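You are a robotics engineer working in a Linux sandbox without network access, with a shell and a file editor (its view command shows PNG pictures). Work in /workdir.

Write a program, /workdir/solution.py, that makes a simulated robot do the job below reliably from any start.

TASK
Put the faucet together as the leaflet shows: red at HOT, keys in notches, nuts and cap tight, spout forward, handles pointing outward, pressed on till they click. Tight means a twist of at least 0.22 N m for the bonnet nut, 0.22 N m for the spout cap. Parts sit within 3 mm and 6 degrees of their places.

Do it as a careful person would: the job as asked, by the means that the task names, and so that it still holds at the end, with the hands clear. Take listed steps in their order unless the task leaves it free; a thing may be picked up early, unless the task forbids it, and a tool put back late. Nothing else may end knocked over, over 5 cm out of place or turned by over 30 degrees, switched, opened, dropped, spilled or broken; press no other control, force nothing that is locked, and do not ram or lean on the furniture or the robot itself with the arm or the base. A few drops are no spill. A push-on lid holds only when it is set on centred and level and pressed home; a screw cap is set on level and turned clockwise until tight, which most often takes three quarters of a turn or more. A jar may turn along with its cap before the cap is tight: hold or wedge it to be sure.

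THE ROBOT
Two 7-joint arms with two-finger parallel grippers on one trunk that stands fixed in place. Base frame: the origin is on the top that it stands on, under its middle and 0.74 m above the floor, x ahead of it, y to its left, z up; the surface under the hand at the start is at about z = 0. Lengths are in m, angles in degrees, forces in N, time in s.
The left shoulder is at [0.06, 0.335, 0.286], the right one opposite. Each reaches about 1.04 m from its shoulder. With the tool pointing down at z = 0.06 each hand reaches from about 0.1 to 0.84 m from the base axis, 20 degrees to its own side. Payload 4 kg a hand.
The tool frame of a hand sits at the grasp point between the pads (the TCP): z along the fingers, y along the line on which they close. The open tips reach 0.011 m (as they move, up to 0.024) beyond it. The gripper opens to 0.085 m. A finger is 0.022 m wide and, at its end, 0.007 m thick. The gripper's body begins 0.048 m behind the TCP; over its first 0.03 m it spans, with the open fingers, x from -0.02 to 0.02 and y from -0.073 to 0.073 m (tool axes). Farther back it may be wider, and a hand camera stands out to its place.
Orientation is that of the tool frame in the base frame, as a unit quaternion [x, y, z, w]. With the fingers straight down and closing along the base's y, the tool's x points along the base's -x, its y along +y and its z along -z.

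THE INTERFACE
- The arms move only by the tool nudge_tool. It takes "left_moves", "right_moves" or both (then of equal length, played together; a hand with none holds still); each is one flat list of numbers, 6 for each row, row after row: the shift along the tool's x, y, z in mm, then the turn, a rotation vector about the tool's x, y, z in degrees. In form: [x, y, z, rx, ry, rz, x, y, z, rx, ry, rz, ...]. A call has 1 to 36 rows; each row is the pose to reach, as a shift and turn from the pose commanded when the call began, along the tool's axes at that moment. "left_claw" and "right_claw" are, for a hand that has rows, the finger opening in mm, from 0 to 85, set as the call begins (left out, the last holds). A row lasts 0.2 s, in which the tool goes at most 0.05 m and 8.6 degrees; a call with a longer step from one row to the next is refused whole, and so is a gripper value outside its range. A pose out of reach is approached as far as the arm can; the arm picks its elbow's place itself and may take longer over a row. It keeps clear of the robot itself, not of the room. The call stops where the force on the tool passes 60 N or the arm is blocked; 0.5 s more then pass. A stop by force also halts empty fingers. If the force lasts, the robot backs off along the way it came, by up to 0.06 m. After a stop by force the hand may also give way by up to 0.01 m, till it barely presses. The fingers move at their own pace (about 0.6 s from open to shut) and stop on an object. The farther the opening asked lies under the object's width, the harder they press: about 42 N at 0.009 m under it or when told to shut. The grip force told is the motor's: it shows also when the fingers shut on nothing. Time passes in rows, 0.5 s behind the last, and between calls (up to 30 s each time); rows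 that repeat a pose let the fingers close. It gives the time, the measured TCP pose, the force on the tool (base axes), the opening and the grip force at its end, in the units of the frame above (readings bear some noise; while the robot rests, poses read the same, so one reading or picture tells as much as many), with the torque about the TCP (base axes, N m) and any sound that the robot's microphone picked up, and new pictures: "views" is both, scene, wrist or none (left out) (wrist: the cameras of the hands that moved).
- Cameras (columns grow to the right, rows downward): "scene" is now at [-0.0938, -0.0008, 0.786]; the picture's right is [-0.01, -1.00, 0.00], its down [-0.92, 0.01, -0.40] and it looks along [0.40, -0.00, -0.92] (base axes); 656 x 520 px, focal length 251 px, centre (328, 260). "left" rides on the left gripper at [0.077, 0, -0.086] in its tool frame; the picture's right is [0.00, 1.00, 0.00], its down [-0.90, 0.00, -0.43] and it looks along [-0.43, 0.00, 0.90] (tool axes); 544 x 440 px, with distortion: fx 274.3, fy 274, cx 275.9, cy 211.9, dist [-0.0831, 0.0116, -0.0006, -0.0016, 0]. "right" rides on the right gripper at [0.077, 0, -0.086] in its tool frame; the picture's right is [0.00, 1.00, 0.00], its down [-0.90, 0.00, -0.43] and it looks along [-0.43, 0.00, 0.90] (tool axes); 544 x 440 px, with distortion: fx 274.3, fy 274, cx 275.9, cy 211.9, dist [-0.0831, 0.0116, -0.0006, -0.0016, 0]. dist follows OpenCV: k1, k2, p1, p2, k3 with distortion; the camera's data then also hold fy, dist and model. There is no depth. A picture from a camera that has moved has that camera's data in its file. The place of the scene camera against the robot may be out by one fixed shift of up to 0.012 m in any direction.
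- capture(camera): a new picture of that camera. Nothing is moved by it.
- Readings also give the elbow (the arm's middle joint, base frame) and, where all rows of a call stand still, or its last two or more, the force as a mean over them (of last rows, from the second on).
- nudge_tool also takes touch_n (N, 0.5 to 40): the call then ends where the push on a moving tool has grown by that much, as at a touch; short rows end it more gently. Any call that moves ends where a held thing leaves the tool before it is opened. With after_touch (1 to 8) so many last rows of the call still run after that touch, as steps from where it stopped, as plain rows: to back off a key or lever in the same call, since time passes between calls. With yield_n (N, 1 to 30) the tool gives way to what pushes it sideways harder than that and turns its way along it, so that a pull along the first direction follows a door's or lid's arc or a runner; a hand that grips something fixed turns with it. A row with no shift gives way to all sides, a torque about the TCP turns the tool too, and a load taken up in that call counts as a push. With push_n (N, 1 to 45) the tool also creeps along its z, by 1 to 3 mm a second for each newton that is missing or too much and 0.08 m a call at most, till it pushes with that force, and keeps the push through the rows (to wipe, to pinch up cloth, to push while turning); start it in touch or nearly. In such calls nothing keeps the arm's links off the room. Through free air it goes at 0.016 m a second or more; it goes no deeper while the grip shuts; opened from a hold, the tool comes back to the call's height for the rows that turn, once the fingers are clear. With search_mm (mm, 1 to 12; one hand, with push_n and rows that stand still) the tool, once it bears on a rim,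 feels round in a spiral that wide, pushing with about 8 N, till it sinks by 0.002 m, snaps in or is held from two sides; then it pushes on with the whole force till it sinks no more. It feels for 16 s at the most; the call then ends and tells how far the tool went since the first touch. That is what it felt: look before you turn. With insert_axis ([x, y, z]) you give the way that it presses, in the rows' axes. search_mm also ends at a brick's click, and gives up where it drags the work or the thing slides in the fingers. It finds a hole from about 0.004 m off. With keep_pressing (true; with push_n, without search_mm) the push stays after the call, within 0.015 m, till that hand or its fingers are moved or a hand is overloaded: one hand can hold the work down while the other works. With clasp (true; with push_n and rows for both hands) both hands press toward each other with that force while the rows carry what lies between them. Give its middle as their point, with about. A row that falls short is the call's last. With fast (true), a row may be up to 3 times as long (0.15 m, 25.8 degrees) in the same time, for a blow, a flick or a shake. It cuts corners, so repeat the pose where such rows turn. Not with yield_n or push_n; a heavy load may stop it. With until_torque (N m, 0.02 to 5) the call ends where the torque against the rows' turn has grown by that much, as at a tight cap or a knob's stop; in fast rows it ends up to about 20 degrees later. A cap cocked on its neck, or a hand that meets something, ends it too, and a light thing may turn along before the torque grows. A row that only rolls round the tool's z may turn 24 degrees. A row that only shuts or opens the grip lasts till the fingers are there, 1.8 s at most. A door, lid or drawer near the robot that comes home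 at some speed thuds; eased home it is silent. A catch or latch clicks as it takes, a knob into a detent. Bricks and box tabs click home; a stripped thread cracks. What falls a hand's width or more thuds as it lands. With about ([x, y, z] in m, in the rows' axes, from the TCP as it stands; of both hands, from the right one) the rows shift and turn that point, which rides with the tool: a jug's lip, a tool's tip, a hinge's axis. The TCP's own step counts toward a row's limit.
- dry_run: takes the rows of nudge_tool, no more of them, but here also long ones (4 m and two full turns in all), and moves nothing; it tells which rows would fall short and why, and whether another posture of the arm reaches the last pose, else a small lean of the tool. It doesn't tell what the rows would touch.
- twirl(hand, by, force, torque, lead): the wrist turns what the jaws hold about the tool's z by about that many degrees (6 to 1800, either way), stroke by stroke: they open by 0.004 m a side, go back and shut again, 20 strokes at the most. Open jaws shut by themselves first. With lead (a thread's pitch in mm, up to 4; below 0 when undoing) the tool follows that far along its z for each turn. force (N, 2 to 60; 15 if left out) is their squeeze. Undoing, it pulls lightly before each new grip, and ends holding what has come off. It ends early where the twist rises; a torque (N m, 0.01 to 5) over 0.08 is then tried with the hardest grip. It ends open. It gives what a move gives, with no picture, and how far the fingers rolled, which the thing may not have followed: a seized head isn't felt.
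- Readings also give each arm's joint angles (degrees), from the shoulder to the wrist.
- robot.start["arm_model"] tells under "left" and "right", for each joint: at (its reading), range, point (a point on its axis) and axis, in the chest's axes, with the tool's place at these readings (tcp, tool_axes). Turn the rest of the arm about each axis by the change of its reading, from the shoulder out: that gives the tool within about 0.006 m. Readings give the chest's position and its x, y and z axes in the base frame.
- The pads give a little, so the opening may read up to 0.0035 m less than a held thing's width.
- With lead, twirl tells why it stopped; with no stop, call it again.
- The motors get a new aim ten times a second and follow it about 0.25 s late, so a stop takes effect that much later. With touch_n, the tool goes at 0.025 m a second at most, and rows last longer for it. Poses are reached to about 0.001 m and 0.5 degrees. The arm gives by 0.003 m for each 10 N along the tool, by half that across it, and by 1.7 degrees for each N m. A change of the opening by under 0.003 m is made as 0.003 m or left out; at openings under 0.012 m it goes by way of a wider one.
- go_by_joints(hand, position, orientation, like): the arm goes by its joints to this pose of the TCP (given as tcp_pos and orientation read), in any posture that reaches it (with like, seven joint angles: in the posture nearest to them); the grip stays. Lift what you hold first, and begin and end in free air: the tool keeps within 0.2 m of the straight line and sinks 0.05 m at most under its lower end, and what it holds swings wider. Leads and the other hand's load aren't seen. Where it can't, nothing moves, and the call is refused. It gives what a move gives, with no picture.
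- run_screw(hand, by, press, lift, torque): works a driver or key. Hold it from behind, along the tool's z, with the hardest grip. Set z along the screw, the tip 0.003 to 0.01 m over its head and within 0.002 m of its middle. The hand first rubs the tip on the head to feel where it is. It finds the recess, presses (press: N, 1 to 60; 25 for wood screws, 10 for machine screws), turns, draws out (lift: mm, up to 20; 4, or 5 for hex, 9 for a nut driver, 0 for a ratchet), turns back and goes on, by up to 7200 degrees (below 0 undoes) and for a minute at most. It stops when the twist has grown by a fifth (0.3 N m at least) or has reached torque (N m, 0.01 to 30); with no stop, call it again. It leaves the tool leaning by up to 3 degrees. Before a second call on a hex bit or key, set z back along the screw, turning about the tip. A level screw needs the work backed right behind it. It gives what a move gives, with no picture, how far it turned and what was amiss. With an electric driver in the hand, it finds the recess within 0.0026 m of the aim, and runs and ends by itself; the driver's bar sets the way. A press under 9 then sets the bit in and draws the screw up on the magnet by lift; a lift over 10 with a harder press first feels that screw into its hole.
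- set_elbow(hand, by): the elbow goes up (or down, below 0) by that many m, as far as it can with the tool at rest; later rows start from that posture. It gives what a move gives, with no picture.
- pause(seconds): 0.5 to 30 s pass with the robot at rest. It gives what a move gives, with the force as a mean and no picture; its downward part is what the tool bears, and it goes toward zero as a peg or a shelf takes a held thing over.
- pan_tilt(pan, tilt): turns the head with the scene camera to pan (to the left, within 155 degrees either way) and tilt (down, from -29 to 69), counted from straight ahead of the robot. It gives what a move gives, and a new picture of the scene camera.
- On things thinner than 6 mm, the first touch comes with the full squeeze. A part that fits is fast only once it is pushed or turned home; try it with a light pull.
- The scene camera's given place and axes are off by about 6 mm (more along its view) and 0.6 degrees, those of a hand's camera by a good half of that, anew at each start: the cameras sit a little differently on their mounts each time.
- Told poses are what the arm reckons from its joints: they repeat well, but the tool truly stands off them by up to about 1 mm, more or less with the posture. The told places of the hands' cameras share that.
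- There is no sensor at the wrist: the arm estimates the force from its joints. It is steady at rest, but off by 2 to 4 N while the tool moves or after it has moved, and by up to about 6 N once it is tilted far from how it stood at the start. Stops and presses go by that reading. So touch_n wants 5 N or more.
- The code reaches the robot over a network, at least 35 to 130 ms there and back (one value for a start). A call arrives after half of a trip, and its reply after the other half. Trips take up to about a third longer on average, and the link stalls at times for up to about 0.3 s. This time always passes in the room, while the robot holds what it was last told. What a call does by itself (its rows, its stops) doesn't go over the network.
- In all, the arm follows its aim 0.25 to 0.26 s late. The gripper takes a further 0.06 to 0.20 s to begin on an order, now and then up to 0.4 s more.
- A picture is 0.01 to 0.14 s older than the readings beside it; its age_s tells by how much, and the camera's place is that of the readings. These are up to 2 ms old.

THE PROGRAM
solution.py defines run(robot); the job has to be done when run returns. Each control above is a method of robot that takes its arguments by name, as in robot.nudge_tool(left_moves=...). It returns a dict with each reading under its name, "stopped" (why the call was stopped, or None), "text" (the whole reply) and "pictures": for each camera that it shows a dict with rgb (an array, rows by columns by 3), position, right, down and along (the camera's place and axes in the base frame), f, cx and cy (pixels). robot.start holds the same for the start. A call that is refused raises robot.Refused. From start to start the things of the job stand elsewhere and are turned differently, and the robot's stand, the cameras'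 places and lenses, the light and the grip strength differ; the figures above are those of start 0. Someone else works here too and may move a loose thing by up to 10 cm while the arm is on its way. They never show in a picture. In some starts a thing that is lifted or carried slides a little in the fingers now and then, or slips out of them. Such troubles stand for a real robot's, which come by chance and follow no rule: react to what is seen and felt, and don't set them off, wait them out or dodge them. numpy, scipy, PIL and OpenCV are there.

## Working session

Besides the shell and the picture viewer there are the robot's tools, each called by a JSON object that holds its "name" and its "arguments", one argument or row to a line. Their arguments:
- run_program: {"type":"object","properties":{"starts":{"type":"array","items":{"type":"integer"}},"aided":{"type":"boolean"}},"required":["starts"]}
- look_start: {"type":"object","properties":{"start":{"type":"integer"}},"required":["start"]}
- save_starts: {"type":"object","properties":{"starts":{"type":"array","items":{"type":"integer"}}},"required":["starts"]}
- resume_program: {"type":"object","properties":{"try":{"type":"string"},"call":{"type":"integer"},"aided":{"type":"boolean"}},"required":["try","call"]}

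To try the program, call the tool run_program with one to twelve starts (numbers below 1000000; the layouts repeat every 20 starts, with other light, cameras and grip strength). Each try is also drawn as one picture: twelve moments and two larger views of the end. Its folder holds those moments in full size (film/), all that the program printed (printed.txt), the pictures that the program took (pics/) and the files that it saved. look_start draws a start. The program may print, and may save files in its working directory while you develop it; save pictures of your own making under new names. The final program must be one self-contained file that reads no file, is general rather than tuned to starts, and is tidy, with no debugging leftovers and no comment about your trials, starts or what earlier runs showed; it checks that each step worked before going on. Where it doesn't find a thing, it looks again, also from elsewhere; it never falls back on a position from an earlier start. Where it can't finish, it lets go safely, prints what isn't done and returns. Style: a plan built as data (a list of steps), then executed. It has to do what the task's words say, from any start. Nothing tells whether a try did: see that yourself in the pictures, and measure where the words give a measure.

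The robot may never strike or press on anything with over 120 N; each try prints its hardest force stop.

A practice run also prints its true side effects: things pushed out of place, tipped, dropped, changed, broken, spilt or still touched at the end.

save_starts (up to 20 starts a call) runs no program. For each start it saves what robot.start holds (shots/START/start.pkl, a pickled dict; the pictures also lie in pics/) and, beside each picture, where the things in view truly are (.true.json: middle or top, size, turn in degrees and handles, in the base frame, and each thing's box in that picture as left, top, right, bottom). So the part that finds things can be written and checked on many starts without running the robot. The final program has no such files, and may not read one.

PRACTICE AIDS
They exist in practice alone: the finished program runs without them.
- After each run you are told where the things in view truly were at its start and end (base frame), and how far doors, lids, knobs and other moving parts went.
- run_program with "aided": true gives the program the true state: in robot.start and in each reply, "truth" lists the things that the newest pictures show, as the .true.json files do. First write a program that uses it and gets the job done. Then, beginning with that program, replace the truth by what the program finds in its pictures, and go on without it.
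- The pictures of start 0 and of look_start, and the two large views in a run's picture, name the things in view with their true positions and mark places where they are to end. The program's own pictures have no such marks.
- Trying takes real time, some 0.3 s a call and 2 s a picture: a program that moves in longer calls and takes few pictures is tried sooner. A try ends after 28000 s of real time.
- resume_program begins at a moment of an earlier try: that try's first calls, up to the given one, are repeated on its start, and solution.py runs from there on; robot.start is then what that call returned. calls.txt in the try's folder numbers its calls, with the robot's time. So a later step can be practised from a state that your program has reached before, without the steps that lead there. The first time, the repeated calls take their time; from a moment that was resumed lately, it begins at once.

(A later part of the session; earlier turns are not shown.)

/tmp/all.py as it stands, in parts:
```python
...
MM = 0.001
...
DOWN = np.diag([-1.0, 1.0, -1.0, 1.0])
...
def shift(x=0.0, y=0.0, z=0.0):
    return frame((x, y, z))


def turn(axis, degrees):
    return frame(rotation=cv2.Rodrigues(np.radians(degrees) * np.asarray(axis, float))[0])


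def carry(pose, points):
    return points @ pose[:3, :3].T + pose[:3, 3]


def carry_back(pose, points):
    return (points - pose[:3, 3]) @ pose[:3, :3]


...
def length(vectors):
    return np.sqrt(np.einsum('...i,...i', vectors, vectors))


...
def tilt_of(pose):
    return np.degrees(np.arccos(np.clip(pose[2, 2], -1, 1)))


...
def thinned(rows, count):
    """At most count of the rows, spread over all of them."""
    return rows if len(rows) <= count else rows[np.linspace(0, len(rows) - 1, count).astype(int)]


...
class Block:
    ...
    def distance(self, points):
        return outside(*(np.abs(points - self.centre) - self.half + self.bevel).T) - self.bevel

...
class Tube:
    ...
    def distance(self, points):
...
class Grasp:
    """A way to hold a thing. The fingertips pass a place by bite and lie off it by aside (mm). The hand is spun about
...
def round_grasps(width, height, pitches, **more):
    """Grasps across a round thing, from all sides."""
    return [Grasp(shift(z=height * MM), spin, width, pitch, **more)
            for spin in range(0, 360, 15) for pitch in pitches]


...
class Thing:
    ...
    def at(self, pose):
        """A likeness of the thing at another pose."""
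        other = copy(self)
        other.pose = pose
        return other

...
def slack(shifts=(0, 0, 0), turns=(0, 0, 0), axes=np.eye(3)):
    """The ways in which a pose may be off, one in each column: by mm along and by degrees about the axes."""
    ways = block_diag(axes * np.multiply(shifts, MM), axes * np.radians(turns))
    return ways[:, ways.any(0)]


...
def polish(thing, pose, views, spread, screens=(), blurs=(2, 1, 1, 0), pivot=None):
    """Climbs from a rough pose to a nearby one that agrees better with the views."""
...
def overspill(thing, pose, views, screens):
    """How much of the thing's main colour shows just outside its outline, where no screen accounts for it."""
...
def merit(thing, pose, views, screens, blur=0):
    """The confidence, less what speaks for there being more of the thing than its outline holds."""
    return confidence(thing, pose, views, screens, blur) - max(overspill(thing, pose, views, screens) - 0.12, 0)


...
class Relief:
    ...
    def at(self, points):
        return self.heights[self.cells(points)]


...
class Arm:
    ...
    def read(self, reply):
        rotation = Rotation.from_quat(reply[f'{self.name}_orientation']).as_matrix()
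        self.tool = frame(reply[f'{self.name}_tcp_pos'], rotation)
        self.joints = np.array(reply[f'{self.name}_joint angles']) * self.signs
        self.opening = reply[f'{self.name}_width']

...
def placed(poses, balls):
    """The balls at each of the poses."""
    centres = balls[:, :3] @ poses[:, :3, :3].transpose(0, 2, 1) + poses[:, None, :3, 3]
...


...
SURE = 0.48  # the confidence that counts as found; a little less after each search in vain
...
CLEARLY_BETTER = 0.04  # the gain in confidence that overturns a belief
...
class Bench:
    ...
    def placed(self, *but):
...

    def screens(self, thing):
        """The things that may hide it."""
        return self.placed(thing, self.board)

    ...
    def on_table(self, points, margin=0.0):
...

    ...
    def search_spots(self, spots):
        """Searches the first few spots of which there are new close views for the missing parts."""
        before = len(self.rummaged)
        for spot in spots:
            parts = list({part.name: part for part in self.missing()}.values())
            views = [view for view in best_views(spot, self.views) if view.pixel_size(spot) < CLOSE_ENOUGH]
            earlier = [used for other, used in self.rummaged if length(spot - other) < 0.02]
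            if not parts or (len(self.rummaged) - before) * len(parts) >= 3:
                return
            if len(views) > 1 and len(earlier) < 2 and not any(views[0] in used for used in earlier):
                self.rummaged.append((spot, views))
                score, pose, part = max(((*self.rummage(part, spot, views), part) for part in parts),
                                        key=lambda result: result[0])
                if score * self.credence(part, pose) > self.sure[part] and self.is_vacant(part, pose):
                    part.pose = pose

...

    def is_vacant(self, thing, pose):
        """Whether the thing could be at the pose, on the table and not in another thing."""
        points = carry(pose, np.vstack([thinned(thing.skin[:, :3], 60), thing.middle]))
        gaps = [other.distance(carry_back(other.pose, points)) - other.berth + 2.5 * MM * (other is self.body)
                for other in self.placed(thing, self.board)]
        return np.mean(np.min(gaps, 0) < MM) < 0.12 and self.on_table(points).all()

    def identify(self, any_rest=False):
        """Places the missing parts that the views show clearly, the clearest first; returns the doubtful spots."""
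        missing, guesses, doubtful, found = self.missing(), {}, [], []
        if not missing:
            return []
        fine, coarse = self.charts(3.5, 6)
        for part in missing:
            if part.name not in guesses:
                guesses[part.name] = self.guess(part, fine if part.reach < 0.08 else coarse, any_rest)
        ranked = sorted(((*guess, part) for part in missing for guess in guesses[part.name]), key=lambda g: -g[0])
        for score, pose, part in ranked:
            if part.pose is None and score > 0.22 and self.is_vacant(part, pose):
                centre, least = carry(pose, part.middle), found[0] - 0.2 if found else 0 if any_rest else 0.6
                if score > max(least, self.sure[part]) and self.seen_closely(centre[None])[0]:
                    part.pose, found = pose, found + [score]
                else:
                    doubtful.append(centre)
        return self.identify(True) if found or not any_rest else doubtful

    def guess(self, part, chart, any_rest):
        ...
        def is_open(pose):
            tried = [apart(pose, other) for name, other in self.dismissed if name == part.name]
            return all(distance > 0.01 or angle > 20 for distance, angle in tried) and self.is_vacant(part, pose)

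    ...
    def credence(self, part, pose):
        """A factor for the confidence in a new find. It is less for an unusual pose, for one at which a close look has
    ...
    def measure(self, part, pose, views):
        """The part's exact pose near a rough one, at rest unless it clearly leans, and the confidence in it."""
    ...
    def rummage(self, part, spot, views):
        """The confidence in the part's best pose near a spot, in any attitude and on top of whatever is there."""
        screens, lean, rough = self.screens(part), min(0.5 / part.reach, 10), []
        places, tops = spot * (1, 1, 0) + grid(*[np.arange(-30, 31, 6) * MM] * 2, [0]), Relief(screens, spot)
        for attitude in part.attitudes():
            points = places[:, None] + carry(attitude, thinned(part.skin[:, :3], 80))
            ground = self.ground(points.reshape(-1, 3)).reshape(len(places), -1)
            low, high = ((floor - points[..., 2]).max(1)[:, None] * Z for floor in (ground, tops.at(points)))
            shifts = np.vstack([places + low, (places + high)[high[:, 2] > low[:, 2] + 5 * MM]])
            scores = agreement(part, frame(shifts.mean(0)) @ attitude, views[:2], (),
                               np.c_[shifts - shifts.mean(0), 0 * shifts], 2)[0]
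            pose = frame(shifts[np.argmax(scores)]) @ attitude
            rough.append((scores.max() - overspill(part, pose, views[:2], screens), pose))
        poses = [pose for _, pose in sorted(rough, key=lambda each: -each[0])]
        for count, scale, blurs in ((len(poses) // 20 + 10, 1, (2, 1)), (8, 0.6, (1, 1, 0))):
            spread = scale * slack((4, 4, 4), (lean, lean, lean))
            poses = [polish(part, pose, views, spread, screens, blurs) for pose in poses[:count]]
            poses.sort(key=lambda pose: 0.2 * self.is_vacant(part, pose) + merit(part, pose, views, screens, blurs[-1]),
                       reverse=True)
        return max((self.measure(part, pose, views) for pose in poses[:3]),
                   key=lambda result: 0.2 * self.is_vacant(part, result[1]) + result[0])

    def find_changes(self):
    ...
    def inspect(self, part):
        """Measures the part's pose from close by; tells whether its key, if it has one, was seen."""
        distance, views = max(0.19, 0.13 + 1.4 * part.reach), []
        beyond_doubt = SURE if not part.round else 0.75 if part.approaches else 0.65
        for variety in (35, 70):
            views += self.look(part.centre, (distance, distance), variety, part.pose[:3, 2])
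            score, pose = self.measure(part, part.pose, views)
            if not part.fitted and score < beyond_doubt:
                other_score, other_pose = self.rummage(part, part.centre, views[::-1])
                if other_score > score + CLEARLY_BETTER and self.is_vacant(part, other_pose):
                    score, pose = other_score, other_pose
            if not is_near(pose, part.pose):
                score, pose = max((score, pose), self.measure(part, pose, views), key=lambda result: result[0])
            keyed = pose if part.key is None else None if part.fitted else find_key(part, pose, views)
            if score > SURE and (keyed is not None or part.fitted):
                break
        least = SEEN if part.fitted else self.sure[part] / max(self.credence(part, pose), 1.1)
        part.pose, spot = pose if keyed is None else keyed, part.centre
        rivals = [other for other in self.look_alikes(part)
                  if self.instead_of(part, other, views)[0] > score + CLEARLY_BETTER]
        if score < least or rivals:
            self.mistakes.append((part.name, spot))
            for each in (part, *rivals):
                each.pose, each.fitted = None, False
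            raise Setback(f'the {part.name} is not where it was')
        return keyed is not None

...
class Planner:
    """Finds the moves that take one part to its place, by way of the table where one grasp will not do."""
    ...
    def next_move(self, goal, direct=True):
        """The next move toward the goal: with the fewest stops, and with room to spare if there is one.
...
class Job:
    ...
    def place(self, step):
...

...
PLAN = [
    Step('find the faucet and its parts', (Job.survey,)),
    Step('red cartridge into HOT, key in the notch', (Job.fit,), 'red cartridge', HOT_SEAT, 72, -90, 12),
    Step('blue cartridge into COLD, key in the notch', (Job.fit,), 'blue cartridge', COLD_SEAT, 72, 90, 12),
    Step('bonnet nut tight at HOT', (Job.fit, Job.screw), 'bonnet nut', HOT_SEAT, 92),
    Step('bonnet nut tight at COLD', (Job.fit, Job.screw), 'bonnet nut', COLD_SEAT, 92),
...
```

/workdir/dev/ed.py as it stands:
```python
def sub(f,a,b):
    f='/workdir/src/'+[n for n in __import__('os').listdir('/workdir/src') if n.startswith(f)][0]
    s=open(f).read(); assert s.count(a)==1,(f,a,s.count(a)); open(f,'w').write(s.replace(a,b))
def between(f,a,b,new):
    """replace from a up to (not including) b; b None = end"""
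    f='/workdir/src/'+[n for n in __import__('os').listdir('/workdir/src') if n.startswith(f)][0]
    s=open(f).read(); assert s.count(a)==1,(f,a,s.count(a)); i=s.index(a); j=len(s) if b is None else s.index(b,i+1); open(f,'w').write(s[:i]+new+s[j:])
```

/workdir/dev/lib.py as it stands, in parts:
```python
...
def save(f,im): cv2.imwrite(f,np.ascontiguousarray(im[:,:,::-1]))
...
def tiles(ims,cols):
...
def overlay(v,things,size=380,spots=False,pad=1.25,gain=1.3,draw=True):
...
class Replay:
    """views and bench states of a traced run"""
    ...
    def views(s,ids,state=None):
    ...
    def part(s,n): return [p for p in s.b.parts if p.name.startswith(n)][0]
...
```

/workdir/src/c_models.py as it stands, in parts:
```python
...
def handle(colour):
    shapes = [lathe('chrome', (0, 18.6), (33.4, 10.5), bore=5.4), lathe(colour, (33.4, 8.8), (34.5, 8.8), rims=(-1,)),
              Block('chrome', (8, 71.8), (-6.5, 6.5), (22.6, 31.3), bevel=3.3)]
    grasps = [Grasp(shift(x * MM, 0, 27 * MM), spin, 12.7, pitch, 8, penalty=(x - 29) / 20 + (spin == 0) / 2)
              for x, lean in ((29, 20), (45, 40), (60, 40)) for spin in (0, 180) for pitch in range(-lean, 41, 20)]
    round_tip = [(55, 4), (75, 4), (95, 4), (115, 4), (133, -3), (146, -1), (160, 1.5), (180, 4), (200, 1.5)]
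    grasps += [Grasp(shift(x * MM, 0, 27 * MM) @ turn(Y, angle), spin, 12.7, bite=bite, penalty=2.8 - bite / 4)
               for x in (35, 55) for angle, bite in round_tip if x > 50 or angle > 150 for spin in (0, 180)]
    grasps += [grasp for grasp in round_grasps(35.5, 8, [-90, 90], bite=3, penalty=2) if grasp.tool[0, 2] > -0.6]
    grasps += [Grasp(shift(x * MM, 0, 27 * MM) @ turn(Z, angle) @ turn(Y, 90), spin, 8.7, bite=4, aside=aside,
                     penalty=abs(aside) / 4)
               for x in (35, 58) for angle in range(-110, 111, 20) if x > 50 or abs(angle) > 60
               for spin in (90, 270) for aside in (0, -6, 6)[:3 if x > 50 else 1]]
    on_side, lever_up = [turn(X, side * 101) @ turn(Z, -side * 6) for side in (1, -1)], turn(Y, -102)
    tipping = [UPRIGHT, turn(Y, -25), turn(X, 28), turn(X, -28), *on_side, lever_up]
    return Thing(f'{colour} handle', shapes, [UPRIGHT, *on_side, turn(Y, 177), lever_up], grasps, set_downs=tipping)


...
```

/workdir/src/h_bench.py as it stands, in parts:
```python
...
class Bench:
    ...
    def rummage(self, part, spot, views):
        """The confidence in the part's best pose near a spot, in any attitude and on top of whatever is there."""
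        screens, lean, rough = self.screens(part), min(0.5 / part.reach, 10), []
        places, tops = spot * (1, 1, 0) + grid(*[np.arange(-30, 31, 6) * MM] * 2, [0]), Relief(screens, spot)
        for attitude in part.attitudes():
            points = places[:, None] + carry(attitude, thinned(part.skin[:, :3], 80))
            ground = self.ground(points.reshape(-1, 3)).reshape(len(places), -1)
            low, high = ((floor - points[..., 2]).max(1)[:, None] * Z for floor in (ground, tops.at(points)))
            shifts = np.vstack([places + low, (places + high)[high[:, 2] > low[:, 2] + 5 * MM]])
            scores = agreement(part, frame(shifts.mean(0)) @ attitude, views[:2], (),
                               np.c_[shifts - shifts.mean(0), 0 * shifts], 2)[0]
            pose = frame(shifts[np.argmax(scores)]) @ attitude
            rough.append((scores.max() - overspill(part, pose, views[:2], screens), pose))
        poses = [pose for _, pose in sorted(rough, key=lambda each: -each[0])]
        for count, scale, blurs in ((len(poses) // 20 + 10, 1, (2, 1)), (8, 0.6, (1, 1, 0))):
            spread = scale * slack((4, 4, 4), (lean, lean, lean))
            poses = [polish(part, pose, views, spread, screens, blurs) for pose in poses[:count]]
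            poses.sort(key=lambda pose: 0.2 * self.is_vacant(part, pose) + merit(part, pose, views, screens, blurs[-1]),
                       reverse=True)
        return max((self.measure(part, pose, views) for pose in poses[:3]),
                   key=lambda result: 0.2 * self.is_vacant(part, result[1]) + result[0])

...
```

```bash
cd /workdir; python3 - <<'E'
exec(open('/workdir/dev/ed.py').read())
sub('c',"""    grasps += [grasp for grasp in round_grasps(35.5, 8, [-90, 90], bite=3, penalty=2) if grasp.tool[0, 2] > -0.6]
""","""    grasps += [grasp for grasp in round_grasps(35.5, 8, [-90, 90], bite=3, penalty=2) if grasp.tool[0, 2] > -0.6]
    grasps += round_grasps(35.5, 7, [-155, -135, 135, 155, 180], penalty=2.5)
""")
E
sed -n 1,45p runs/023_start13/trace.txt | cut -c1-200; echo; sed -n 1,40p runs/023_start400/trace.txt | cut -c1-200
```

```text
   0.0 #0 FIND THE FAUCET AND ITS PARTS [wall 1 cpu 1 rss 112]
  68.0 #26   found; missing [] v10 cpu 70
  68.0 #26 RED HANDLE CLICKED ON AT HOT, OUTWARD [wall 321 cpu 70 rss 355]
 105.5 #30   inspect red handle v11 v12 0.44 at [660.6 386.9   8.7] tilt 0  err[ 0.8 -0.3 -0. ] tilt 0/0 yaw -0.1
 105.5 #30   move left final cost 3.1 lean 0>0 open 37
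 112.7 #33   confirm v13 0.67 err[ 0.9 -0.4 -0. ] tilt 0/0 yaw 0.0
 117.8 #36   closed 12.7/12.7
 124.4 #39     nudge_tool None thud  [0.9, 0.0, -1.2]
 125.6 #40 SETBACK DROPPED red handle from [539.3 282.8 173.2]
 152.3 #52   found; missing [] v18 cpu 97
 176.5 #56   inspect red handle v19 v20 0.33 at [548.6 251.1   9.9] tilt 7  err[ 26.  -37.1   1.4] tilt 7/3 yaw -112.2
 176.5 #56   move left final cost 6.7 lean 7>0 open 37
 186.0 #59   confirm v21 0.52 err[ 26.5 -37.1   1.5] tilt 7/3 yaw -112.2
 194.2 #64 SETBACK the fingers missed the red handle
 212.4 #72   found; missing [] v24 cpu 113
 226.8 #76     rummage red handle v26 v25 [571.5 239.9  29.5] 0.46 err[ 14.3 -49.6  -2. ] tilt 0/3 yaw -146.0
 253.4 #80   inspect red handle v25 v26 v27 v28 0.34 at [546.6 250.2   9.1] tilt 3  err[ 25.2 -37.1  -0.5] tilt 3/3 yaw -111.3
 253.4 #80   move left final cost 9.3 lean 23>20 open 37
 266.2 #84   confirm v29 0.53 err[ 24.9 -36.7  -0.4] tilt 3/3 yaw -111.3
 274.3 #89 SETBACK the fingers missed the red handle
 294.4 #97   found; missing [] v32 cpu 155
 314.0 #101     rummage red handle v34 v33 [569.9 240.3  27.6] 0.49 err[  6.7 -52.6  -1.4] tilt 0/3 yaw -164.0
 340.9 #105   inspect red handle v33 v34 v35 v36 0.31 at [548.2 250.6  10. ] tilt 6  err[ 26.  -36.8   1.4] tilt 6/3 yaw -111.2
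 340.9 #105   move left final cost 10.3 lean 15>20 open 37
 353.0 #108   confirm v37 0.46 err[ 26.3 -36.9   1.5] tilt 6/3 yaw -111.2
 361.1 #113 SETBACK the fingers missed the red handle
 379.8 #121   found; missing [] v40 cpu 193
 396.3 #125     rummage red handle v42 v41 [571.3 240.1  29.5] 0.47 err[ 15.8 -48.4  -1.4] tilt 0/3 yaw -141.8
 419.6 #129   inspect red handle v41 v42 v43 v44 0.33 at [544.7 249.7   9.2] tilt 0  err[ 24.5 -37.   -1.5] tilt 0/3 yaw -110.3
 419.6 #129   move left final cost 14.0 lean 20>20 open 37
 433.4 #132   confirm v45 0.45 err[ 25.3 -37.2  -1.4] tilt 0/3 yaw -110.3
 441.5 #137 SETBACK the fingers missed the red handle
 460.2 #145   found; missing [] v48 cpu 231
 476.8 #149     rummage red handle v50 v49 [570.3 239.8  26.6] 0.46 err[ 14.9 -49.   -1.5] tilt 0/3 yaw -144.6
 506.7 #153     rummage red handle v52 v51 v50 v49 [570.3 239.8  26.6] 0.48 err[ 22.4 -41.4  -1.5] tilt 0/3 yaw -121.1
 506.7 #153   inspect red handle v49 v50 v51 v52 0.32 at [544.8 249.8   9.2] tilt 0  err[ 24.2 -37.9  -1.5] tilt 0/3 yaw -112.7
 506.7 #153   move NONE
 538.4 #157     rummage bonnet nut v54 v53 [545.1 293.3  21. ] 0.48 err[3.2 4.  8. ] tilt 90/0
 551.1 #161     rummage bonnet nut v56 v55 v54 v53 [545.1 293.3  21. ] 0.49 err[-2.9  0.9 -0.3] tilt 87/0
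 551.1 #161   inspect bonnet nut v53 v54 v55 v56 0.53 at [544.6 292.8   9. ] tilt 0  err[ 0.6  0.8 -0. ] tilt 0/0
 571.9 #164   confirm v57 0.52 err[ 0.3  0.9 -0. ] tilt 0/0
 577.5 #167   closed 39.1/38.5
 585.9 #171   grip v58 0.63 z 30.2 moved [ 0.3 -0.5  0.1 -0.  -0.1 -0. ] err[ 0.6  1.  -0.8] tilt 0/0
 598.8 #180     rummage red handle v60 v59 [569.2 239.1  26.5] 0.32 err[89.1 41.9  3.5] tilt 80/102 yaw -176.6
 621.9 #184     rummage red handle v62 v61 v60 v59 [569.2 239.1  26.5] 0.40 err[94.5 45.2 52.6] tilt 78/102 yaw 5.7

   0.0 #0 FIND THE FAUCET AND ITS PARTS [wall 2 cpu 1 rss 112]
  72.2 #24     rummage spout v9 v10 [211.5 313.5  15. ] 0.48 err[-1.7 -7.2 -1.3] tilt 14/14 yaw -4.8
  72.2 #24     rummage blue handle v9 v10 [211.5 313.5  15. ] 0.42 err[105.1 143.   19.8] tilt 175/101 yaw -62.0
  72.2 #24     rummage diverter v9 v10 [211.5 313.5  15. ] 0.08 err[124.9 317.6  -1.6] tilt 64/0
 116.4 #29     rummage blue handle v10 v9 [ 96. 142.  15.] 0.45 err[ 0.8 -2.3  0.1] tilt 101/101 yaw 5.7
 116.4 #29     rummage diverter v10 v9 [ 96. 142.  15.] 0.26 err[  9.9 140.7   2.9] tilt 51/0
 116.4 #29     rummage blue handle v11 v12 [ 85.5 390.5  15. ] 0.17 err[-10.6 191.6  30.7] tilt 44/101 yaw -121.2
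 116.4 #29     rummage diverter v11 v12 [ 85.5 390.5  15. ] 0.00 err[-29.5 363.5   0. ] tilt 0/0
 158.6 #33     rummage blue handle v13 v14 v10 [ 99.5 138.5  15. ] 0.45 err[ 1.1 -2.9  0.1] tilt 101/101 yaw 7.3
 158.6 #33     rummage blue handle v11 v12 v9 [190.5 338.   15. ] 0.28 err[ 70.3 153.3  24.1] tilt 55/101 yaw -128.4
 158.6 #33     rummage blue handle v13 v14 v9 [82.  12.5 15. ] 0.31 err[ -36.2 -168.7  118.8] tilt 101/101 yaw 95.1
 204.1 #39   found; missing [] v16 cpu 321
 204.1 #39 RED HANDLE CLICKED ON AT HOT, OUTWARD [wall 1043 cpu 321 rss 393]
 241.7 #43   inspect red handle v17 v18 0.47 at [393.4 139.8   9. ] tilt 0  err[ 0.8 -0.3  0.2] tilt 0/0 yaw 0.1
 241.7 #43   move right final cost 3.1 lean 0>0 open 37
 255.6 #46   confirm v19 0.67 err[ 0.5 -0.3  0.2] tilt 0/0 yaw 0.1
 261.0 #49   closed 12.9/12.7
 271.8 #53     nudge_tool None thud  [-0.2, 3.7, -0.8]
 273.1 #54 SETBACK DROPPED red handle from [374.5 -62.2 180.9]
 305.1 #67     rummage red handle v24 v23 v22 [441.2 -36.3  15. ] 0.61 err[ 37.6 -38.5  -7.5] tilt 163/160 yaw 136.9
 336.5 #71     rummage red handle v23 v24 v26 [479.8 -27.6  80. ] 0.53 err[ 26.4   2.1 -10.5] tilt 163/160 yaw 60.0
 371.2 #75     rummage red handle v28 v27 v26 [ 336.4 -264.1  135. ] 0.38 err[ -83.8 -256.3   53.9] tilt 170/160 yaw -129.5
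 371.2 #75     rummage red handle v28 v27 v21 [ 278.  -253.5   15. ] 0.29 err[-113.  -163.2   53.7] tilt 109/160 yaw 154.9
 371.2 #75     rummage red handle v24 v26 v25 [344.5 -89.   15. ] 0.43 err[ -55.8 -126.8   87.5] tilt 102/160 yaw 49.5
 371.2 #75     rummage red handle v23 v24 v26 [355.  -57.5  15. ] 0.22 err[-80.9 -77.9  66.6] tilt 31/160 yaw -76.2
 408.8 #79     rummage red handle v29 v30 v24 [428.5 -33.   24. ] 0.56 err[ 31.4   0.1 -10.7] tilt 164/160 yaw 70.4
 408.8 #79     rummage red handle v28 v27 v30 [ 302.5 -362.    67. ] 0.35 err[-103.6 -298.3   77.1] tilt 144/160 yaw 161.8
 408.8 #79     rummage red handle v25 v21 [435.5 114.   15. ] 0.41 err[ 31.  131.3  29. ] tilt 103/160 yaw 141.1
 441.1 #81     rummage red handle v29 v23 v30 [ 418. -208.   15.] 0.44 err[ -40.9 -144.8   67.3] tilt 91/160 yaw -18.6
 441.1 #81     rummage red handle v22 v21 v25 [152.  -22.5  24. ] 0.36 err[-264.9   21.5  -14.5] tilt 51/160 yaw 2.6
 441.1 #81     rummage red handle v23 v25 v30 [ 449.5 -232.5   15. ] 0.28 err[  -8.1 -162.5   35.9] tilt 155/160 yaw -85.6
 475.0 #83     rummage red handle v32 v22 v21 [155.5 -22.5  24. ] 0.25 err[-273.9  -13.2    9.1] tilt 124/160 yaw -153.1
 475.0 #83     rummage red handle v30 v21 v28 [ 350.7 -159.5  109.8] 0.40 err[ -64.8 -147.4   64.6] tilt 94/160 yaw 137.1
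 475.0 #83     rummage red handle v27 v28 [ 393.5 -386.5   67. ] 0.33 err[ -63.4 -325.9   73.1] tilt 64/160 yaw -65.6
 510.5 #85     rummage red handle v33 v28 v27 [ 299. -362.   67.] 0.41 err[-117.5 -317.6   64. ] tilt 89/160 yaw -44.8
 510.5 #85     rummage red handle v33 v28 v27 [ 281.5 -225.5   15. ] 0.42 err[-115.3 -156.1   47.1] tilt 80/160 yaw 145.1
 510.5 #85     rummage red handle v33 v28 v27 [ 274.5 -274.5   15. ] 0.39 err[-117.5 -273.2   47.2] tilt 87/160 yaw 117.1
 542.7 #87     rummage red handle v29 v23 v30 [ 414.5 -138.    15. ] 0.32 err[ -48.6 -119.7   71.8] tilt 83/160 yaw 114.0
 542.7 #87     rummage red handle v33 v32 v22 [  92.5 -106.5   15. ] 0.25 err[-376.4  -46.7    7.7] tilt 110/160 yaw 72.3
 542.7 #87     rummage red handle v33 v32 v22 [  75.  -141.5   15. ] 0.19 err[-382.6  -90.5    1.3] tilt 80/160 yaw 112.6
```

```bash
cd /workdir; cat > /tmp/t91.py <<'E'
exec(open('/workdir/dev/lib.py').read())
def sweep(run,ids,name,st,pose=None):
    R=Replay(run); V=R.views(ids,st); b=R.b; p=R.part(name); sc=b.screens(p)
    if pose is None:
        pose=p.pose
        if pose is None: pose=b.rummage(p,np.array([441.2,-36.3,15])*MM,V)[1]
    print(run,[ (t.name,(t.pose[:3,3]*1000).round(),round(tilt_of(t.pose))) for t in b.parts if t.pose is not None and t is not p and length(t.centre-pose[:3,3])<.1], R.S[st]['truth'].get('hot handle'))
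    out=[]
    for a in range(0,360,10):
        q=pose@turn(Z,a)
        q=polish(p,q,V,slack((1,1,1),(2,2,3)),sc,(1,0),pivot=0*Z)
        out.append((merit(p,q,V,sc),a,b.is_vacant(p,q),q))
    print(' '.join(f'{a}:{s:.2f}{"" if v else "x"}' for s,a,v,q in out))
    s,a,v,q=max(out,key=lambda o:o[0]); s2,q2=b.measure(p,q,V); print(s2,b.is_vacant(p,q2))
    return [overlay(v,[p.at(z)],300) for z in (pose,q,q2) for v in V[:2]]
ims=sweep('023_start13',[19,20],'red h',21)+sweep('023_start13',[25,26,27,28],'red h',29)+sweep('023_start400',[24,23,22],'red h',24)
save('/tmp/o.png',tiles(ims,6))
E
python3 /tmp/t91.py
```

```text
023_start13 [('bonnet nut', array([545., 293.,   9.]), 0)] [{'name': 'hot handle', 'centre': [0.545, 0.277, 0.028], 'size': [0.09, 0.036, 0.034], 'yaw': -91.0, 'tilt': 3, 'foot_top_z': [0.009, 0.048]}]
0:0.49x 10:0.49x 20:0.47 30:0.49 40:0.50 50:0.49 60:0.47 70:0.48 80:0.51 90:0.56 100:0.66 110:0.68x 120:0.67 130:0.57 140:0.54 150:0.48 160:0.48 170:0.49 180:0.43 190:0.44 200:0.43 210:0.43 220:0.44 230:0.41 240:0.44 250:0.42 260:0.43 270:0.47 280:0.49 290:0.49 300:0.48 310:0.48x 320:0.49 330:0.49 340:0.49 350:0.48
0.6468087973156615 False
023_start13 [('bonnet nut', array([545., 293.,   9.]), 0)] [{'name': 'hot handle', 'centre': [0.545, 0.277, 0.028], 'size': [0.09, 0.036, 0.034], 'yaw': -91.0, 'tilt': 3, 'foot_top_z': [0.009, 0.048]}]
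0:0.51 10:0.51 20:0.51 30:0.51 40:0.47 50:0.50 60:0.50 70:0.51 80:0.55 90:0.58 100:0.66x 110:0.70 120:0.70 130:0.60x 140:0.55x 150:0.49 160:0.50 170:0.50 180:0.45 190:0.44 200:0.46 210:0.43 220:0.43 230:0.43 240:0.47 250:0.45 260:0.45 270:0.48 280:0.45 290:0.50 300:0.48 310:0.48x 320:0.52 330:0.54 340:0.53 350:0.53
0.6604445822311787 False
023_start400 [] [{'name': 'hot handle', 'centre': [0.427, -0.029, 0.025], 'size': [0.09, 0.036, 0.034], 'yaw': -50.0, 'tilt': 160, 'foot_top_z': [-0.001, 0.051]}]
0:0.65x 10:0.65x 20:0.65x 30:0.64x 40:0.62x 50:0.56x 60:0.46x 70:0.39x 80:0.40x 90:0.39x 100:0.39x 110:0.38x 120:0.40x 130:0.43x 140:0.44x 150:0.46x 160:0.43x 170:0.49x 180:0.67x 190:0.67x 200:0.65x 210:0.49x 220:0.47x 230:0.46x 240:0.55x 250:0.60x 260:0.61x 270:0.63x 280:0.64x 290:0.65x 300:0.65x 310:0.65x 320:0.65x 330:0.64x 340:0.65x 350:0.65x
0.6359609920837292 False
```

```bash
cd /workdir; cat > /tmp/t92.py <<'E'
exec(open('/workdir/dev/lib.py').read())
def frac(b,thing,pose,inw):
    sk=thinned(thing.skin,60); points=carry(pose,np.vstack([sk[:,:3]-inw*MM*sk[:,3:],thing.middle]))
    g={o.name:np.mean(o.distance(carry_back(o.pose,points))-o.berth+2.5*MM*(o is b.body)<MM) for o in b.placed(thing,b.board)}
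    return {k:round(v,2) for k,v in g.items() if v}
def go(run,ids,name,st,angles,pose=None):
    R=Replay(run); V=R.views(ids,st); b=R.b; p=R.part(name); sc=b.screens(p)
    pose=p.pose
    if pose is None: pose=b.rummage(p,np.array([441.2,-36.3,15])*MM,V)[1]
    ims=[]
    for a in angles:
        q=polish(p,pose@turn(Z,a),V,slack((1,1,1),(2,2,3)),sc,(1,0),pivot=0*Z); t=time.time(); s,q=b.measure(p,q,V)
        print(run,a,'%.2f'%s,(carry(q,p.middle)*1000).round(),round(tilt_of(q)),[frac(b,p,q,i) for i in (0,2,3)],'%.1fs'%(time.time()-t))
        ims+=[overlay(v,[p.at(q)],300) for v in V[:2]]
    return ims
ims=go('023_start13',[19,20],'red h',21,(0,100,110))+go('023_start400',[24,23,22],'red h',24,(0,180,200))
save('/tmp/o.png',tiles(ims,6))
E
python3 /tmp/t92.py
```

```text
023_start13 0 0.48 [571. 240.  29.] 6 [{'leaflet': np.float64(0.15)}, {'leaflet': np.float64(0.15)}, {'leaflet': np.float64(0.13)}] 0.7s
023_start13 100 0.65 [545. 276.  27.] 0 [{}, {}, {}] 0.8s
023_start13 110 0.65 [545. 276.  27.] 0 [{}, {}, {}] 0.8s
023_start400 0 0.62 [465. -68.  18.] 164 [{'leaflet': np.float64(0.21), 'easel': np.float64(0.44)}, {'leaflet': np.float64(0.25), 'easel': np.float64(0.44)}, {'leaflet': np.float64(0.28), 'easel': np.float64(0.44)}] 0.7s
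023_start400 180 0.65 [427. -30.  24.] 160 [{'leaflet': np.float64(0.18)}, {'leaflet': np.float64(0.2)}, {'leaflet': np.float64(0.2)}] 0.9s
023_start400 200 0.64 [428. -30.  24.] 163 [{'leaflet': np.float64(0.2), 'easel': np.float64(0.02)}, {'leaflet': np.float64(0.21)}, {'leaflet': np.float64(0.21)}] 0.9s
```

```bash
cd /workdir; cp -r src /tmp/src_before_overlap; python3 - <<'E'
exec(open('/workdir/dev/ed.py').read())
sub('h','''    def is_vacant(self, thing, pose):
        """Whether the thing could be at the pose, on the table and not in another thing."""
''','''    def clash(self, thing, pose):
        """How much of the thing would be in other things at the pose, more than by just touching; 1 off the table."""
''')
sub('h','''        return np.mean(np.min(gaps, 0) < MM) < 0.12 and self.on_table(points).all()
''','''        return max(np.mean(np.min(gaps, 0) < MM) - 0.12, 0) if self.on_table(points).all() else 1
''')
sub('h','''                if score * self.credence(part, pose) > self.sure[part] and self.is_vacant(part, pose):
''','''                if score * self.credence(part, pose) > self.sure[part]:
''')
sub('h','''score > 0.22 and self.is_vacant(part, pose):''','''score > 0.22 and not self.clash(part, pose):''')
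sub('h','''for distance, angle in tried) and self.is_vacant(part, pose)''','''for distance, angle in tried) and not self.clash(part, pose)''')
sub('h','''        poses = [pose for _, pose in sorted(rough, key=lambda each: -each[0])]
''','''        poses, swivels = [pose for _, pose in sorted(rough, key=lambda each: -each[0])], []
''')
sub('h','''for pose in poses[:count]]
            poses.sort(key=lambda pose: 0.2 * self.is_vacant(part, pose) + merit(part, pose, views, screens, blurs[-1]),
                       reverse=True)
        return max((self.measure(part, pose, views) for pose in poses[:3]),
                   key=lambda result: 0.2 * self.is_vacant(part, result[1]) + result[0])
''','''for pose in poses[:count] + swivels]
            poses.sort(key=lambda pose: self.clash(part, pose) - merit(part, pose, views, screens, blurs[-1]))
            swivels = [] if part.round else [poses[0] @ turn(Z, spin) for spin in range(20, 360, 20)]
        results = [self.measure(part, pose, views) for pose in poses[:3]]
        return max(((score - self.clash(part, pose), pose) for score, pose in results), key=lambda result: result[0])
''')
sub('h','''        beyond_doubt = SURE if not part.round else 0.75 if part.approaches else 0.65
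''','''        beyond_doubt = (0.65 if part.round else SURE) + 0.1 * bool(part.approaches)
''')
sub('h','''                if other_score > score + CLEARLY_BETTER and self.is_vacant(part, other_pose):
''','''                if other_score > score + CLEARLY_BETTER:
''')
E
grep -n "is_vacant" src/*.py; cat /tmp/t77.py; cat > /tmp/t93.py <<'E'
exec(open('/workdir/dev/lib.py').read())
def go(run,ids,name,st,spot=None):
    R=Replay(run); V=R.views(ids,st); b=R.b; p=R.part(name)
    t=time.time(); s,q=b.rummage(p,p.centre if spot is None else np.array(spot)*MM,V)
    print(run,'%.2f'%s,(carry(q,p.middle)*1000).round(),round(tilt_of(q)),'%.1fs'%(time.time()-t)); p.pose=q
    m=Planner(b,p).next_move(R.job.place(PLAN[10]),True)
    print('     ',None if m is None else (m.arm.name,(m.target[:3,3]*1000).round(),round(tilt_of(m.target)),round(m.cost,1),round(tilt_of(m.pick.tool@DOWN)),m.pick.lift*1000,m.grasp.width),'%.0fs'%(time.time()-t))
go('023_start13',[20,19],'red h',21); go('023_start13',[26,25],'red h',26); go('023_start400',[24,23,22],'red h',24,(441.2,-36.3,15)); go('023_start400',[29,30,24],'red h',30,(428.5,-33,24))
E
python3 /tmp/t93.py
```

```text
exec(open('/workdir/dev/lib.py').read())
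import re
def err(R,ids,p):
    n={'red handle':'hot handle','blue handle':'cold handle','diverter':'diverter valve'}.get(p.name,p.name)
    T=[t for i in ids for t in R.S[i]['truth'].get(n,[])]
    if not T: return '?'
    t=min(T,key=lambda t:length(p.centre-t['centre'])); return ((p.centre-t['centre'])*1000).round(1),round(tilt_of(p.pose)),t['tilt']
og=Bench.rummage; LOG=[]
def rm(s,part,spot,views):
    t=time.time(); r=og(s,part,spot,views); LOG.append(f'    rummage {part.name} {(spot*1000).round()} {r[0]:.2f} x{s.credence(part,r[1]):.2f} tilt {tilt_of(r[1]):.0f} {s.is_vacant(part,r[1])} {time.time()-t:.0f}s'); return r
Bench.rummage=rm
for arg in sys.argv[1:]:
    run,i=arg.split(':'); R=Replay('017_start'+run); b=R.b; sc=[k for k in range(len(R.S)) if R.S[k]['cam']=='scene']; i=max(k for k in sc if k<=int(i))
    ends=[int(m[1]) for l in open(R.d+'/trace.txt') if (m:=re.search(r'found; missing .* v(\d+)',l))]
    for k,e in zip(sc,ends):
        if 0<k<i:
            v=R.view(k); R.state(e+1); b.overviews[1:]=b.overviews[1:][-2:]; b.overviews.append((v,{t:t.pose for t in b.room.things}))
    n=next(j for j in range(i+1,len(R.S)+1) if j==len(R.S) or R.S[j]['cam']=='scene' or j>i+10)
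    V=R.views(list(range(i,n)),i+1); rest=V[1:]; b.look_from_head=lambda:setattr(b,'views',V[:1])
    b.look=lambda t,d,*a:[rest.pop(0) for _ in d if rest]
    M=b.missing(); low=carry(V[1].pose,.33*Z); t0=time.time(); del LOG[:]
    b.search_again(low)
    print(arg,i,[p.name for p in M],[err(R,range(i,n),p) if p.pose is not None else None for p in M],len(V)-len(rest),'views',round(time.time()-t0),*LOG,sep='\n  ' if 0 else ' ',flush=True) if not LOG else print(arg,i,[p.name for p in M],[err(R,range(i,n),p) if p.pose is not None else None for p in M],len(V)-len(rest),'views',round(time.time()-t0),'\n'+'\n'.join(LOG),flush=True)
023_start13 0.57 [545. 276.  27.] 0 15.2s
      None 16s
023_start13 0.56 [545. 276.  26.] 0 13.9s
      None 15s
023_start400 0.31 [466. -70.  59.] 92 16.6s
      ('right', array([ 530., -213.,    0.]), 0, np.float64(9.7), 47, array([  0.,   0., 100.]), 0.0127) 17s
023_start400 0.12 [462.  23.  41.] 102 15.8s
      ('right', array([ 530., -213.,    0.]), 0, np.float64(11.0), 47, array([  0.,   0., 120.]), 0.0127) 17s
```

```bash
cd /workdir; python3 - <<'E'
exec(open('/workdir/dev/ed.py').read())
sub('h','''            poses.sort(key=lambda pose: self.clash(part, pose) - merit(part, pose, views, screens, blurs[-1]))
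            swivels = [] if part.round else [poses[0] @ turn(Z, spin) for spin in range(20, 360, 20)]
''','''            merits = np.array([merit(part, pose, views, screens, blurs[-1]) for pose in poses])
            swivels = [] if part.round else [poses[np.argmax(merits)] @ turn(Z, spin) for spin in range(20, 360, 20)]
            poses = [poses[i] for i in np.argsort([self.clash(part, pose) for pose in poses] - merits)]
''')
sub('c',"""    grasps += round_grasps(35.5, 7, [-155, -135, 135, 155, 180], penalty=2.5)
""","""    grasps += round_grasps(35.5, 7, [-155, -135, 135, 155, 180], penalty=2.5)
    grasps += [Grasp(shift(x * MM, 0, 27 * MM), spin, width, pitch, 2, final=False, penalty=2)
               for x, width in ((0, 24), (29, 12.7)) for spin in (0, 180) for pitch in (-20, 0, 20)]
""")
E
python3 /tmp/t93.py
```

```text
023_start13 0.57 [545. 276.  27.] 0 14.9s
      ('left', array([477.,  17.,   0.]), 0, np.float64(5.0), 0, array([ 0.,  0., 45.]), 0.024) 16s
023_start13 0.56 [545. 276.  26.] 0 13.5s
      ('left', array([477.,  17.,   0.]), 0, np.float64(5.0), 0, array([ 0.,  0., 45.]), 0.024) 14s
023_start400 0.31 [466. -70.  59.] 92 16.2s
      ('right', array([ 530., -213.,    0.]), 0, np.float64(9.7), 47, array([  0.,   0., 100.]), 0.0127) 17s
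023_start400 0.40 [458.   2.  69.] 99 15.2s
      ('right', array([ 530., -213.,    0.]), 0, np.float64(9.1), 44, array([ 0.,  0., 90.]), 0.0127) 16s
```

```bash
cd /workdir; cat > /tmp/t94.py <<'E'
exec(open('/workdir/dev/lib.py').read())
R=Replay('023_start400'); V=R.views([24,23,22],24); b=R.b; p=R.part('red h'); sc=b.screens(p)
om=merit; L=[]
def merit(t,q,v,s,blur=0):
    m=om(t,q,v,s,blur); L.append((blur,round(m,2),round(b.clash(t,q),2),(carry(q,t.middle)*1000).round().tolist(),(q[:3,3]*1000).round().tolist(),round(tilt_of(q)))); return m
s,q=b.rummage(p,np.array((441.2,-36.3,15))*MM,V)
for l in L: print(*l)
E
python3 /tmp/t94.py
```

```text
1 0.31 0.52 [479.0, -28.0, 20.0] [468.0, 0.0, 28.0] 160
1 0.43 0.03 [468.0, -67.0, 70.0] [483.0, -80.0, 46.0] 86
1 0.49 0.31 [465.0, -1.0, 42.0] [484.0, 11.0, 20.0] 95
1 0.39 0.52 [470.0, -17.0, 31.0] [453.0, -2.0, 9.0] 86
1 0.0 0.6 [474.0, -31.0, 7.0] [456.0, -7.0, -4.0] 76
1 0.46 0.36 [465.0, -13.0, 41.0] [484.0, -13.0, 15.0] 94
1 0.51 0.52 [459.0, -28.0, 15.0] [449.0, -49.0, 37.0] 159
1 0.45 0.27 [467.0, -9.0, 40.0] [484.0, 14.0, 28.0] 90
1 0.44 0.39 [448.0, -17.0, 30.0] [432.0, -45.0, 33.0] 97
1 0.48 0.58 [466.0, 1.0, 25.0] [483.0, 28.0, 29.0] 97
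1 0.38 0.42 [462.0, -9.0, 36.0] [470.0, 6.0, 9.0] 90
1 0.41 0.47 [467.0, -26.0, 26.0] [451.0, -3.0, 12.0] 90
1 0.43 0.5 [449.0, -20.0, 23.0] [433.0, -45.0, 32.0] 89
1 0.46 0.5 [463.0, -62.0, 37.0] [452.0, -86.0, 19.0] 93
1 0.27 0.31 [473.0, -28.0, 33.0] [465.0, 2.0, 38.0] 154
1 0.0 0.45 [475.0, -5.0, 17.0] [488.0, 20.0, 1.0] 87
1 0.53 0.63 [454.0, -21.0, 27.0] [448.0, -48.0, 41.0] 156
1 0.42 0.03 [468.0, -53.0, 62.0] [483.0, -78.0, 49.0] 87
1 0.37 0.42 [471.0, -70.0, 36.0] [485.0, -93.0, 20.0] 82
1 0.34 0.03 [449.0, -51.0, 39.0] [476.0, -67.0, 43.0] 67
1 0.5 0.44 [469.0, -72.0, 27.0] [449.0, -49.0, 37.0] 154
1 0.31 0.26 [463.0, -72.0, 41.0] [466.0, -45.0, 26.0] 59
1 0.2 0.54 [461.0, -27.0, 23.0] [462.0, -4.0, 45.0] 140
1 0.46 0.09 [436.0, -32.0, 19.0] [465.0, -41.0, 29.0] 90
1 0.45 0.49 [467.0, -17.0, 19.0] [450.0, 8.0, 29.0] 87
1 0.4 0.52 [453.0, -22.0, 18.0] [451.0, -51.0, 31.0] 170
1 0.4 0.26 [467.0, -58.0, 36.0] [450.0, -80.0, 52.0] 91
1 0.4 0.49 [470.0, -66.0, 27.0] [483.0, -91.0, 40.0] 108
1 0.41 0.13 [461.0, -70.0, 49.0] [468.0, -47.0, 29.0] 85
1 0.48 0.37 [465.0, -3.0, 36.0] [484.0, 3.0, 11.0] 96
1 0.41 0.06 [469.0, -64.0, 85.0] [482.0, -84.0, 65.0] 99
1 0.43 0.19 [461.0, -68.0, 46.0] [464.0, -36.0, 42.0] 86
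1 0.4 0.45 [460.0, -55.0, 25.0] [451.0, -85.0, 28.0] 89
1 0.39 0.06 [453.0, -58.0, 57.0] [479.0, -68.0, 43.0] 92
1 0.45 0.09 [459.0, -48.0, 55.0] [447.0, -74.0, 41.0] 95
1 0.41 0.52 [468.0, -4.0, 40.0] [452.0, 0.0, 13.0] 85
1 0.41 0.26 [463.0, -70.0, 34.0] [435.0, -56.0, 28.0] 96
0 0.4 0.01 [465.0, -64.0, 67.0] [484.0, -77.0, 45.0] 92
0 0.4 0.04 [467.0, -57.0, 60.0] [483.0, -80.0, 46.0] 92
0 0.44 0.01 [437.0, -31.0, 23.0] [465.0, -39.0, 37.0] 94
0 0.37 0.04 [460.0, -49.0, 56.0] [449.0, -75.0, 42.0] 101
0 0.27 0.01 [468.0, -66.0, 84.0] [480.0, -88.0, 64.0] 102
0 0.28 0.09 [454.0, -56.0, 58.0] [481.0, -65.0, 44.0] 94
0 0.3 0.04 [449.0, -53.0, 39.0] [477.0, -67.0, 45.0] 71
0 0.36 0.11 [460.0, -72.0, 46.0] [466.0, -48.0, 26.0] 81
0 0.56 0.6 [463.0, -24.0, 24.0] [448.0, -48.0, 39.0] 153
0 0.54 0.27 [470.0, -27.0, 32.0] [448.0, -49.0, 40.0] 151
0 0.5 0.24 [477.0, -35.0, 37.0] [448.0, -49.0, 40.0] 149
0 0.55 0.26 [479.0, -43.0, 36.0] [448.0, -49.0, 39.0] 150
0 0.53 0.24 [480.0, -52.0, 38.0] [448.0, -48.0, 38.0] 147
0 0.56 0.26 [477.0, -62.0, 32.0] [448.0, -49.0, 37.0] 156
0 0.6 0.29 [471.0, -68.0, 28.0] [448.0, -48.0, 37.0] 162
0 0.57 0.32 [464.0, -75.0, 28.0] [449.0, -48.0, 37.0] 157
0 0.54 0.65 [456.0, -75.0, 21.0] [449.0, -49.0, 37.0] 154
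0 0.5 0.65 [454.0, -74.0, 26.0] [448.0, -48.0, 42.0] 151
0 0.36 0.26 [439.0, -69.0, 16.0] [448.0, -48.0, 38.0] 155
0 0.42 0.21 [433.0, -58.0, 12.0] [449.0, -49.0, 38.0] 153
0 0.44 0.22 [433.0, -53.0, 11.0] [449.0, -48.0, 38.0] 153
0 0.49 0.18 [434.0, -42.0, 10.0] [448.0, -49.0, 37.0] 153
0 0.53 0.18 [430.0, -34.0, 17.0] [448.0, -48.0, 38.0] 171
0 0.46 0.16 [433.0, -31.0, 15.0] [449.0, -49.0, 35.0] 168
0 0.51 0.65 [453.0, -22.0, 24.0] [448.0, -48.0, 42.0] 159
0 0.44 0.09 [433.0, -25.0, 23.0] [463.0, -34.0, 29.0] 101
0 0.49 0.18 [435.0, -28.0, 21.0] [465.0, -38.0, 23.0] 102
0 0.44 0 [435.0, -28.0, 28.0] [463.0, -36.0, 40.0] 95
0 0.24 0.52 [475.0, -27.0, 40.0] [477.0, -50.0, 18.0] 102
0 0.18 0.4 [475.0, -25.0, 31.0] [487.0, -51.0, 17.0] 112
0 0.39 0.04 [466.0, -70.0, 59.0] [484.0, -83.0, 37.0] 92
0 0.44 0.77 [468.0, -79.0, 13.0] [486.0, -104.0, 19.0] 101
0 0.0 0.63 [469.0, -82.0, 10.0] [488.0, -108.0, 12.0] 100
0 0.4 0.08 [469.0, -59.0, 54.0] [483.0, -84.0, 41.0] 91
```

```bash
cd /workdir; python3 - <<'E'
exec(open('/workdir/dev/ed.py').read())
sub('h','''            rough.append((scores.max() - overspill(part, pose, views[:2], screens), pose))
''','''            rough.append((scores.max() - overspill(part, pose, views[:2], screens) - self.clash(part, pose) / 2, pose))
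''')
E
python3 /tmp/t93.py;  python3 /tmp/t94.py | head -50
```

```text
023_start13 0.57 [545. 276.  27.] 0 17.7s
      ('left', array([477.,  17.,   0.]), 0, np.float64(5.0), 0, array([ 0.,  0., 45.]), 0.024) 19s
023_start13 0.56 [545. 276.  26.] 0 17.4s
      ('left', array([477.,  17.,   0.]), 0, np.float64(5.0), 0, array([ 0.,  0., 45.]), 0.024) 18s
023_start400 0.29 [435. -28.  21.] 100 22.6s
      ('right', array([ 522., -225.,    8.]), 25, np.float64(13.4), 58, array([ 0.,  0., 90.]), 0.0087) 23s
023_start400 0.12 [462.  23.  41.] 102 19.5s
      ('right', array([ 530., -213.,    0.]), 0, np.float64(11.0), 47, array([  0.,   0., 120.]), 0.0127) 20s
1 0.43 0.03 [468.0, -67.0, 70.0] [483.0, -80.0, 46.0] 86
1 0.45 0.27 [467.0, -9.0, 40.0] [484.0, 14.0, 28.0] 90
1 0.42 0.03 [468.0, -53.0, 62.0] [483.0, -78.0, 49.0] 87
1 0.34 0.03 [449.0, -51.0, 39.0] [476.0, -67.0, 43.0] 67
1 0.41 0.06 [469.0, -64.0, 85.0] [482.0, -84.0, 65.0] 99
1 0.41 0.04 [435.0, -21.0, 28.0] [465.0, -24.0, 38.0] 99
1 0.39 0.06 [453.0, -58.0, 57.0] [479.0, -68.0, 43.0] 92
1 0.41 0.13 [461.0, -70.0, 49.0] [468.0, -47.0, 29.0] 85
1 0.16 0 [459.0, -22.0, 88.0] [445.0, -16.0, 116.0] 95
1 0.35 0 [447.0, -48.0, 62.0] [462.0, -36.0, 88.0] 87
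1 0.18 0.18 [437.0, -31.0, 31.0] [457.0, -51.0, 47.0] 114
1 0.43 0.19 [461.0, -68.0, 46.0] [464.0, -36.0, 42.0] 86
1 0.26 0.04 [473.0, -53.0, 105.0] [450.0, -62.0, 124.0] 95
1 0.46 0.09 [436.0, -32.0, 19.0] [465.0, -41.0, 29.0] 90
1 0.39 0.13 [465.0, -53.0, 85.0] [451.0, -72.0, 65.0] 101
1 0.25 0 [470.0, -56.0, 83.0] [460.0, -30.0, 99.0] 97
1 0.28 0 [473.0, -25.0, 78.0] [472.0, -54.0, 90.0] 90
1 0.27 0.04 [429.0, -42.0, 39.0] [447.0, -39.0, 65.0] 158
1 0.41 0.03 [466.0, -52.0, 68.0] [485.0, -76.0, 58.0] 100
1 0.29 0.03 [474.0, -6.0, 111.0] [445.0, -19.0, 115.0] 96
1 0.27 0 [460.0, -63.0, 64.0] [482.0, -72.0, 86.0] 80
1 0.26 0 [468.0, -62.0, 87.0] [452.0, -53.0, 61.0] 86
1 0.02 0 [477.0, -14.0, 99.0] [449.0, -16.0, 84.0] 106
1 0.21 0.06 [440.0, -35.0, 43.0] [413.0, -48.0, 54.0] 166
1 0.39 0.13 [476.0, -56.0, 106.0] [466.0, -73.0, 81.0] 71
1 0.41 0 [451.0, -56.0, 34.0] [476.0, -57.0, 54.0] 87
1 0.32 0.01 [475.0, -9.0, 89.0] [498.0, 9.0, 101.0] 97
1 0.4 0.01 [454.0, -65.0, 33.0] [476.0, -58.0, 54.0] 81
1 0.36 0 [454.0, -52.0, 47.0] [473.0, -40.0, 69.0] 77
1 0.45 0.09 [459.0, -48.0, 55.0] [447.0, -74.0, 41.0] 95
1 0.35 0.08 [437.0, -36.0, 38.0] [452.0, -46.0, 64.0] 156
1 0.17 0 [478.0, -8.0, 111.0] [451.0, 1.0, 125.0] 108
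1 0.4 0.14 [471.0, -30.0, 81.0] [460.0, -40.0, 53.0] 64
1 0.22 0.09 [445.0, -33.0, 52.0] [414.0, -33.0, 53.0] 146
1 0.32 0.01 [475.0, -17.0, 87.0] [479.0, -28.0, 57.0] 38
1 0.32 0.06 [479.0, -6.0, 111.0] [499.0, 4.0, 88.0] 75
1 0.4 0.24 [459.0, -25.0, 49.0] [444.0, -48.0, 33.0] 73
0 0.31 0.03 [452.0, -54.0, 33.0] [477.0, -61.0, 51.0] 99
0 0.4 0.01 [465.0, -64.0, 67.0] [484.0, -77.0, 45.0] 92
0 0.4 0.04 [467.0, -57.0, 60.0] [483.0, -80.0, 46.0] 92
0 0.4 0.06 [466.0, -55.0, 62.0] [484.0, -78.0, 49.0] 95
0 0.26 0.03 [452.0, -65.0, 30.0] [476.0, -61.0, 50.0] 82
0 0.44 0.01 [437.0, -31.0, 23.0] [465.0, -39.0, 37.0] 94
0 0.39 0.04 [432.0, -24.0, 25.0] [461.0, -33.0, 36.0] 108
0 0.27 0 [452.0, -51.0, 50.0] [473.0, -40.0, 71.0] 76
0 0.48 0.09 [438.0, -34.0, 18.0] [466.0, -44.0, 29.0] 83
0 0.47 0.06 [442.0, -41.0, 10.0] [466.0, -44.0, 30.0] 85
0 0.43 0.08 [447.0, -51.0, 5.0] [466.0, -45.0, 30.0] 84
0 0.36 0.14 [449.0, -61.0, 3.0] [466.0, -47.0, 26.0] 80
0 0.47 0.21 [458.0, -64.0, 12.0] [465.0, -42.0, 33.0] 87
```

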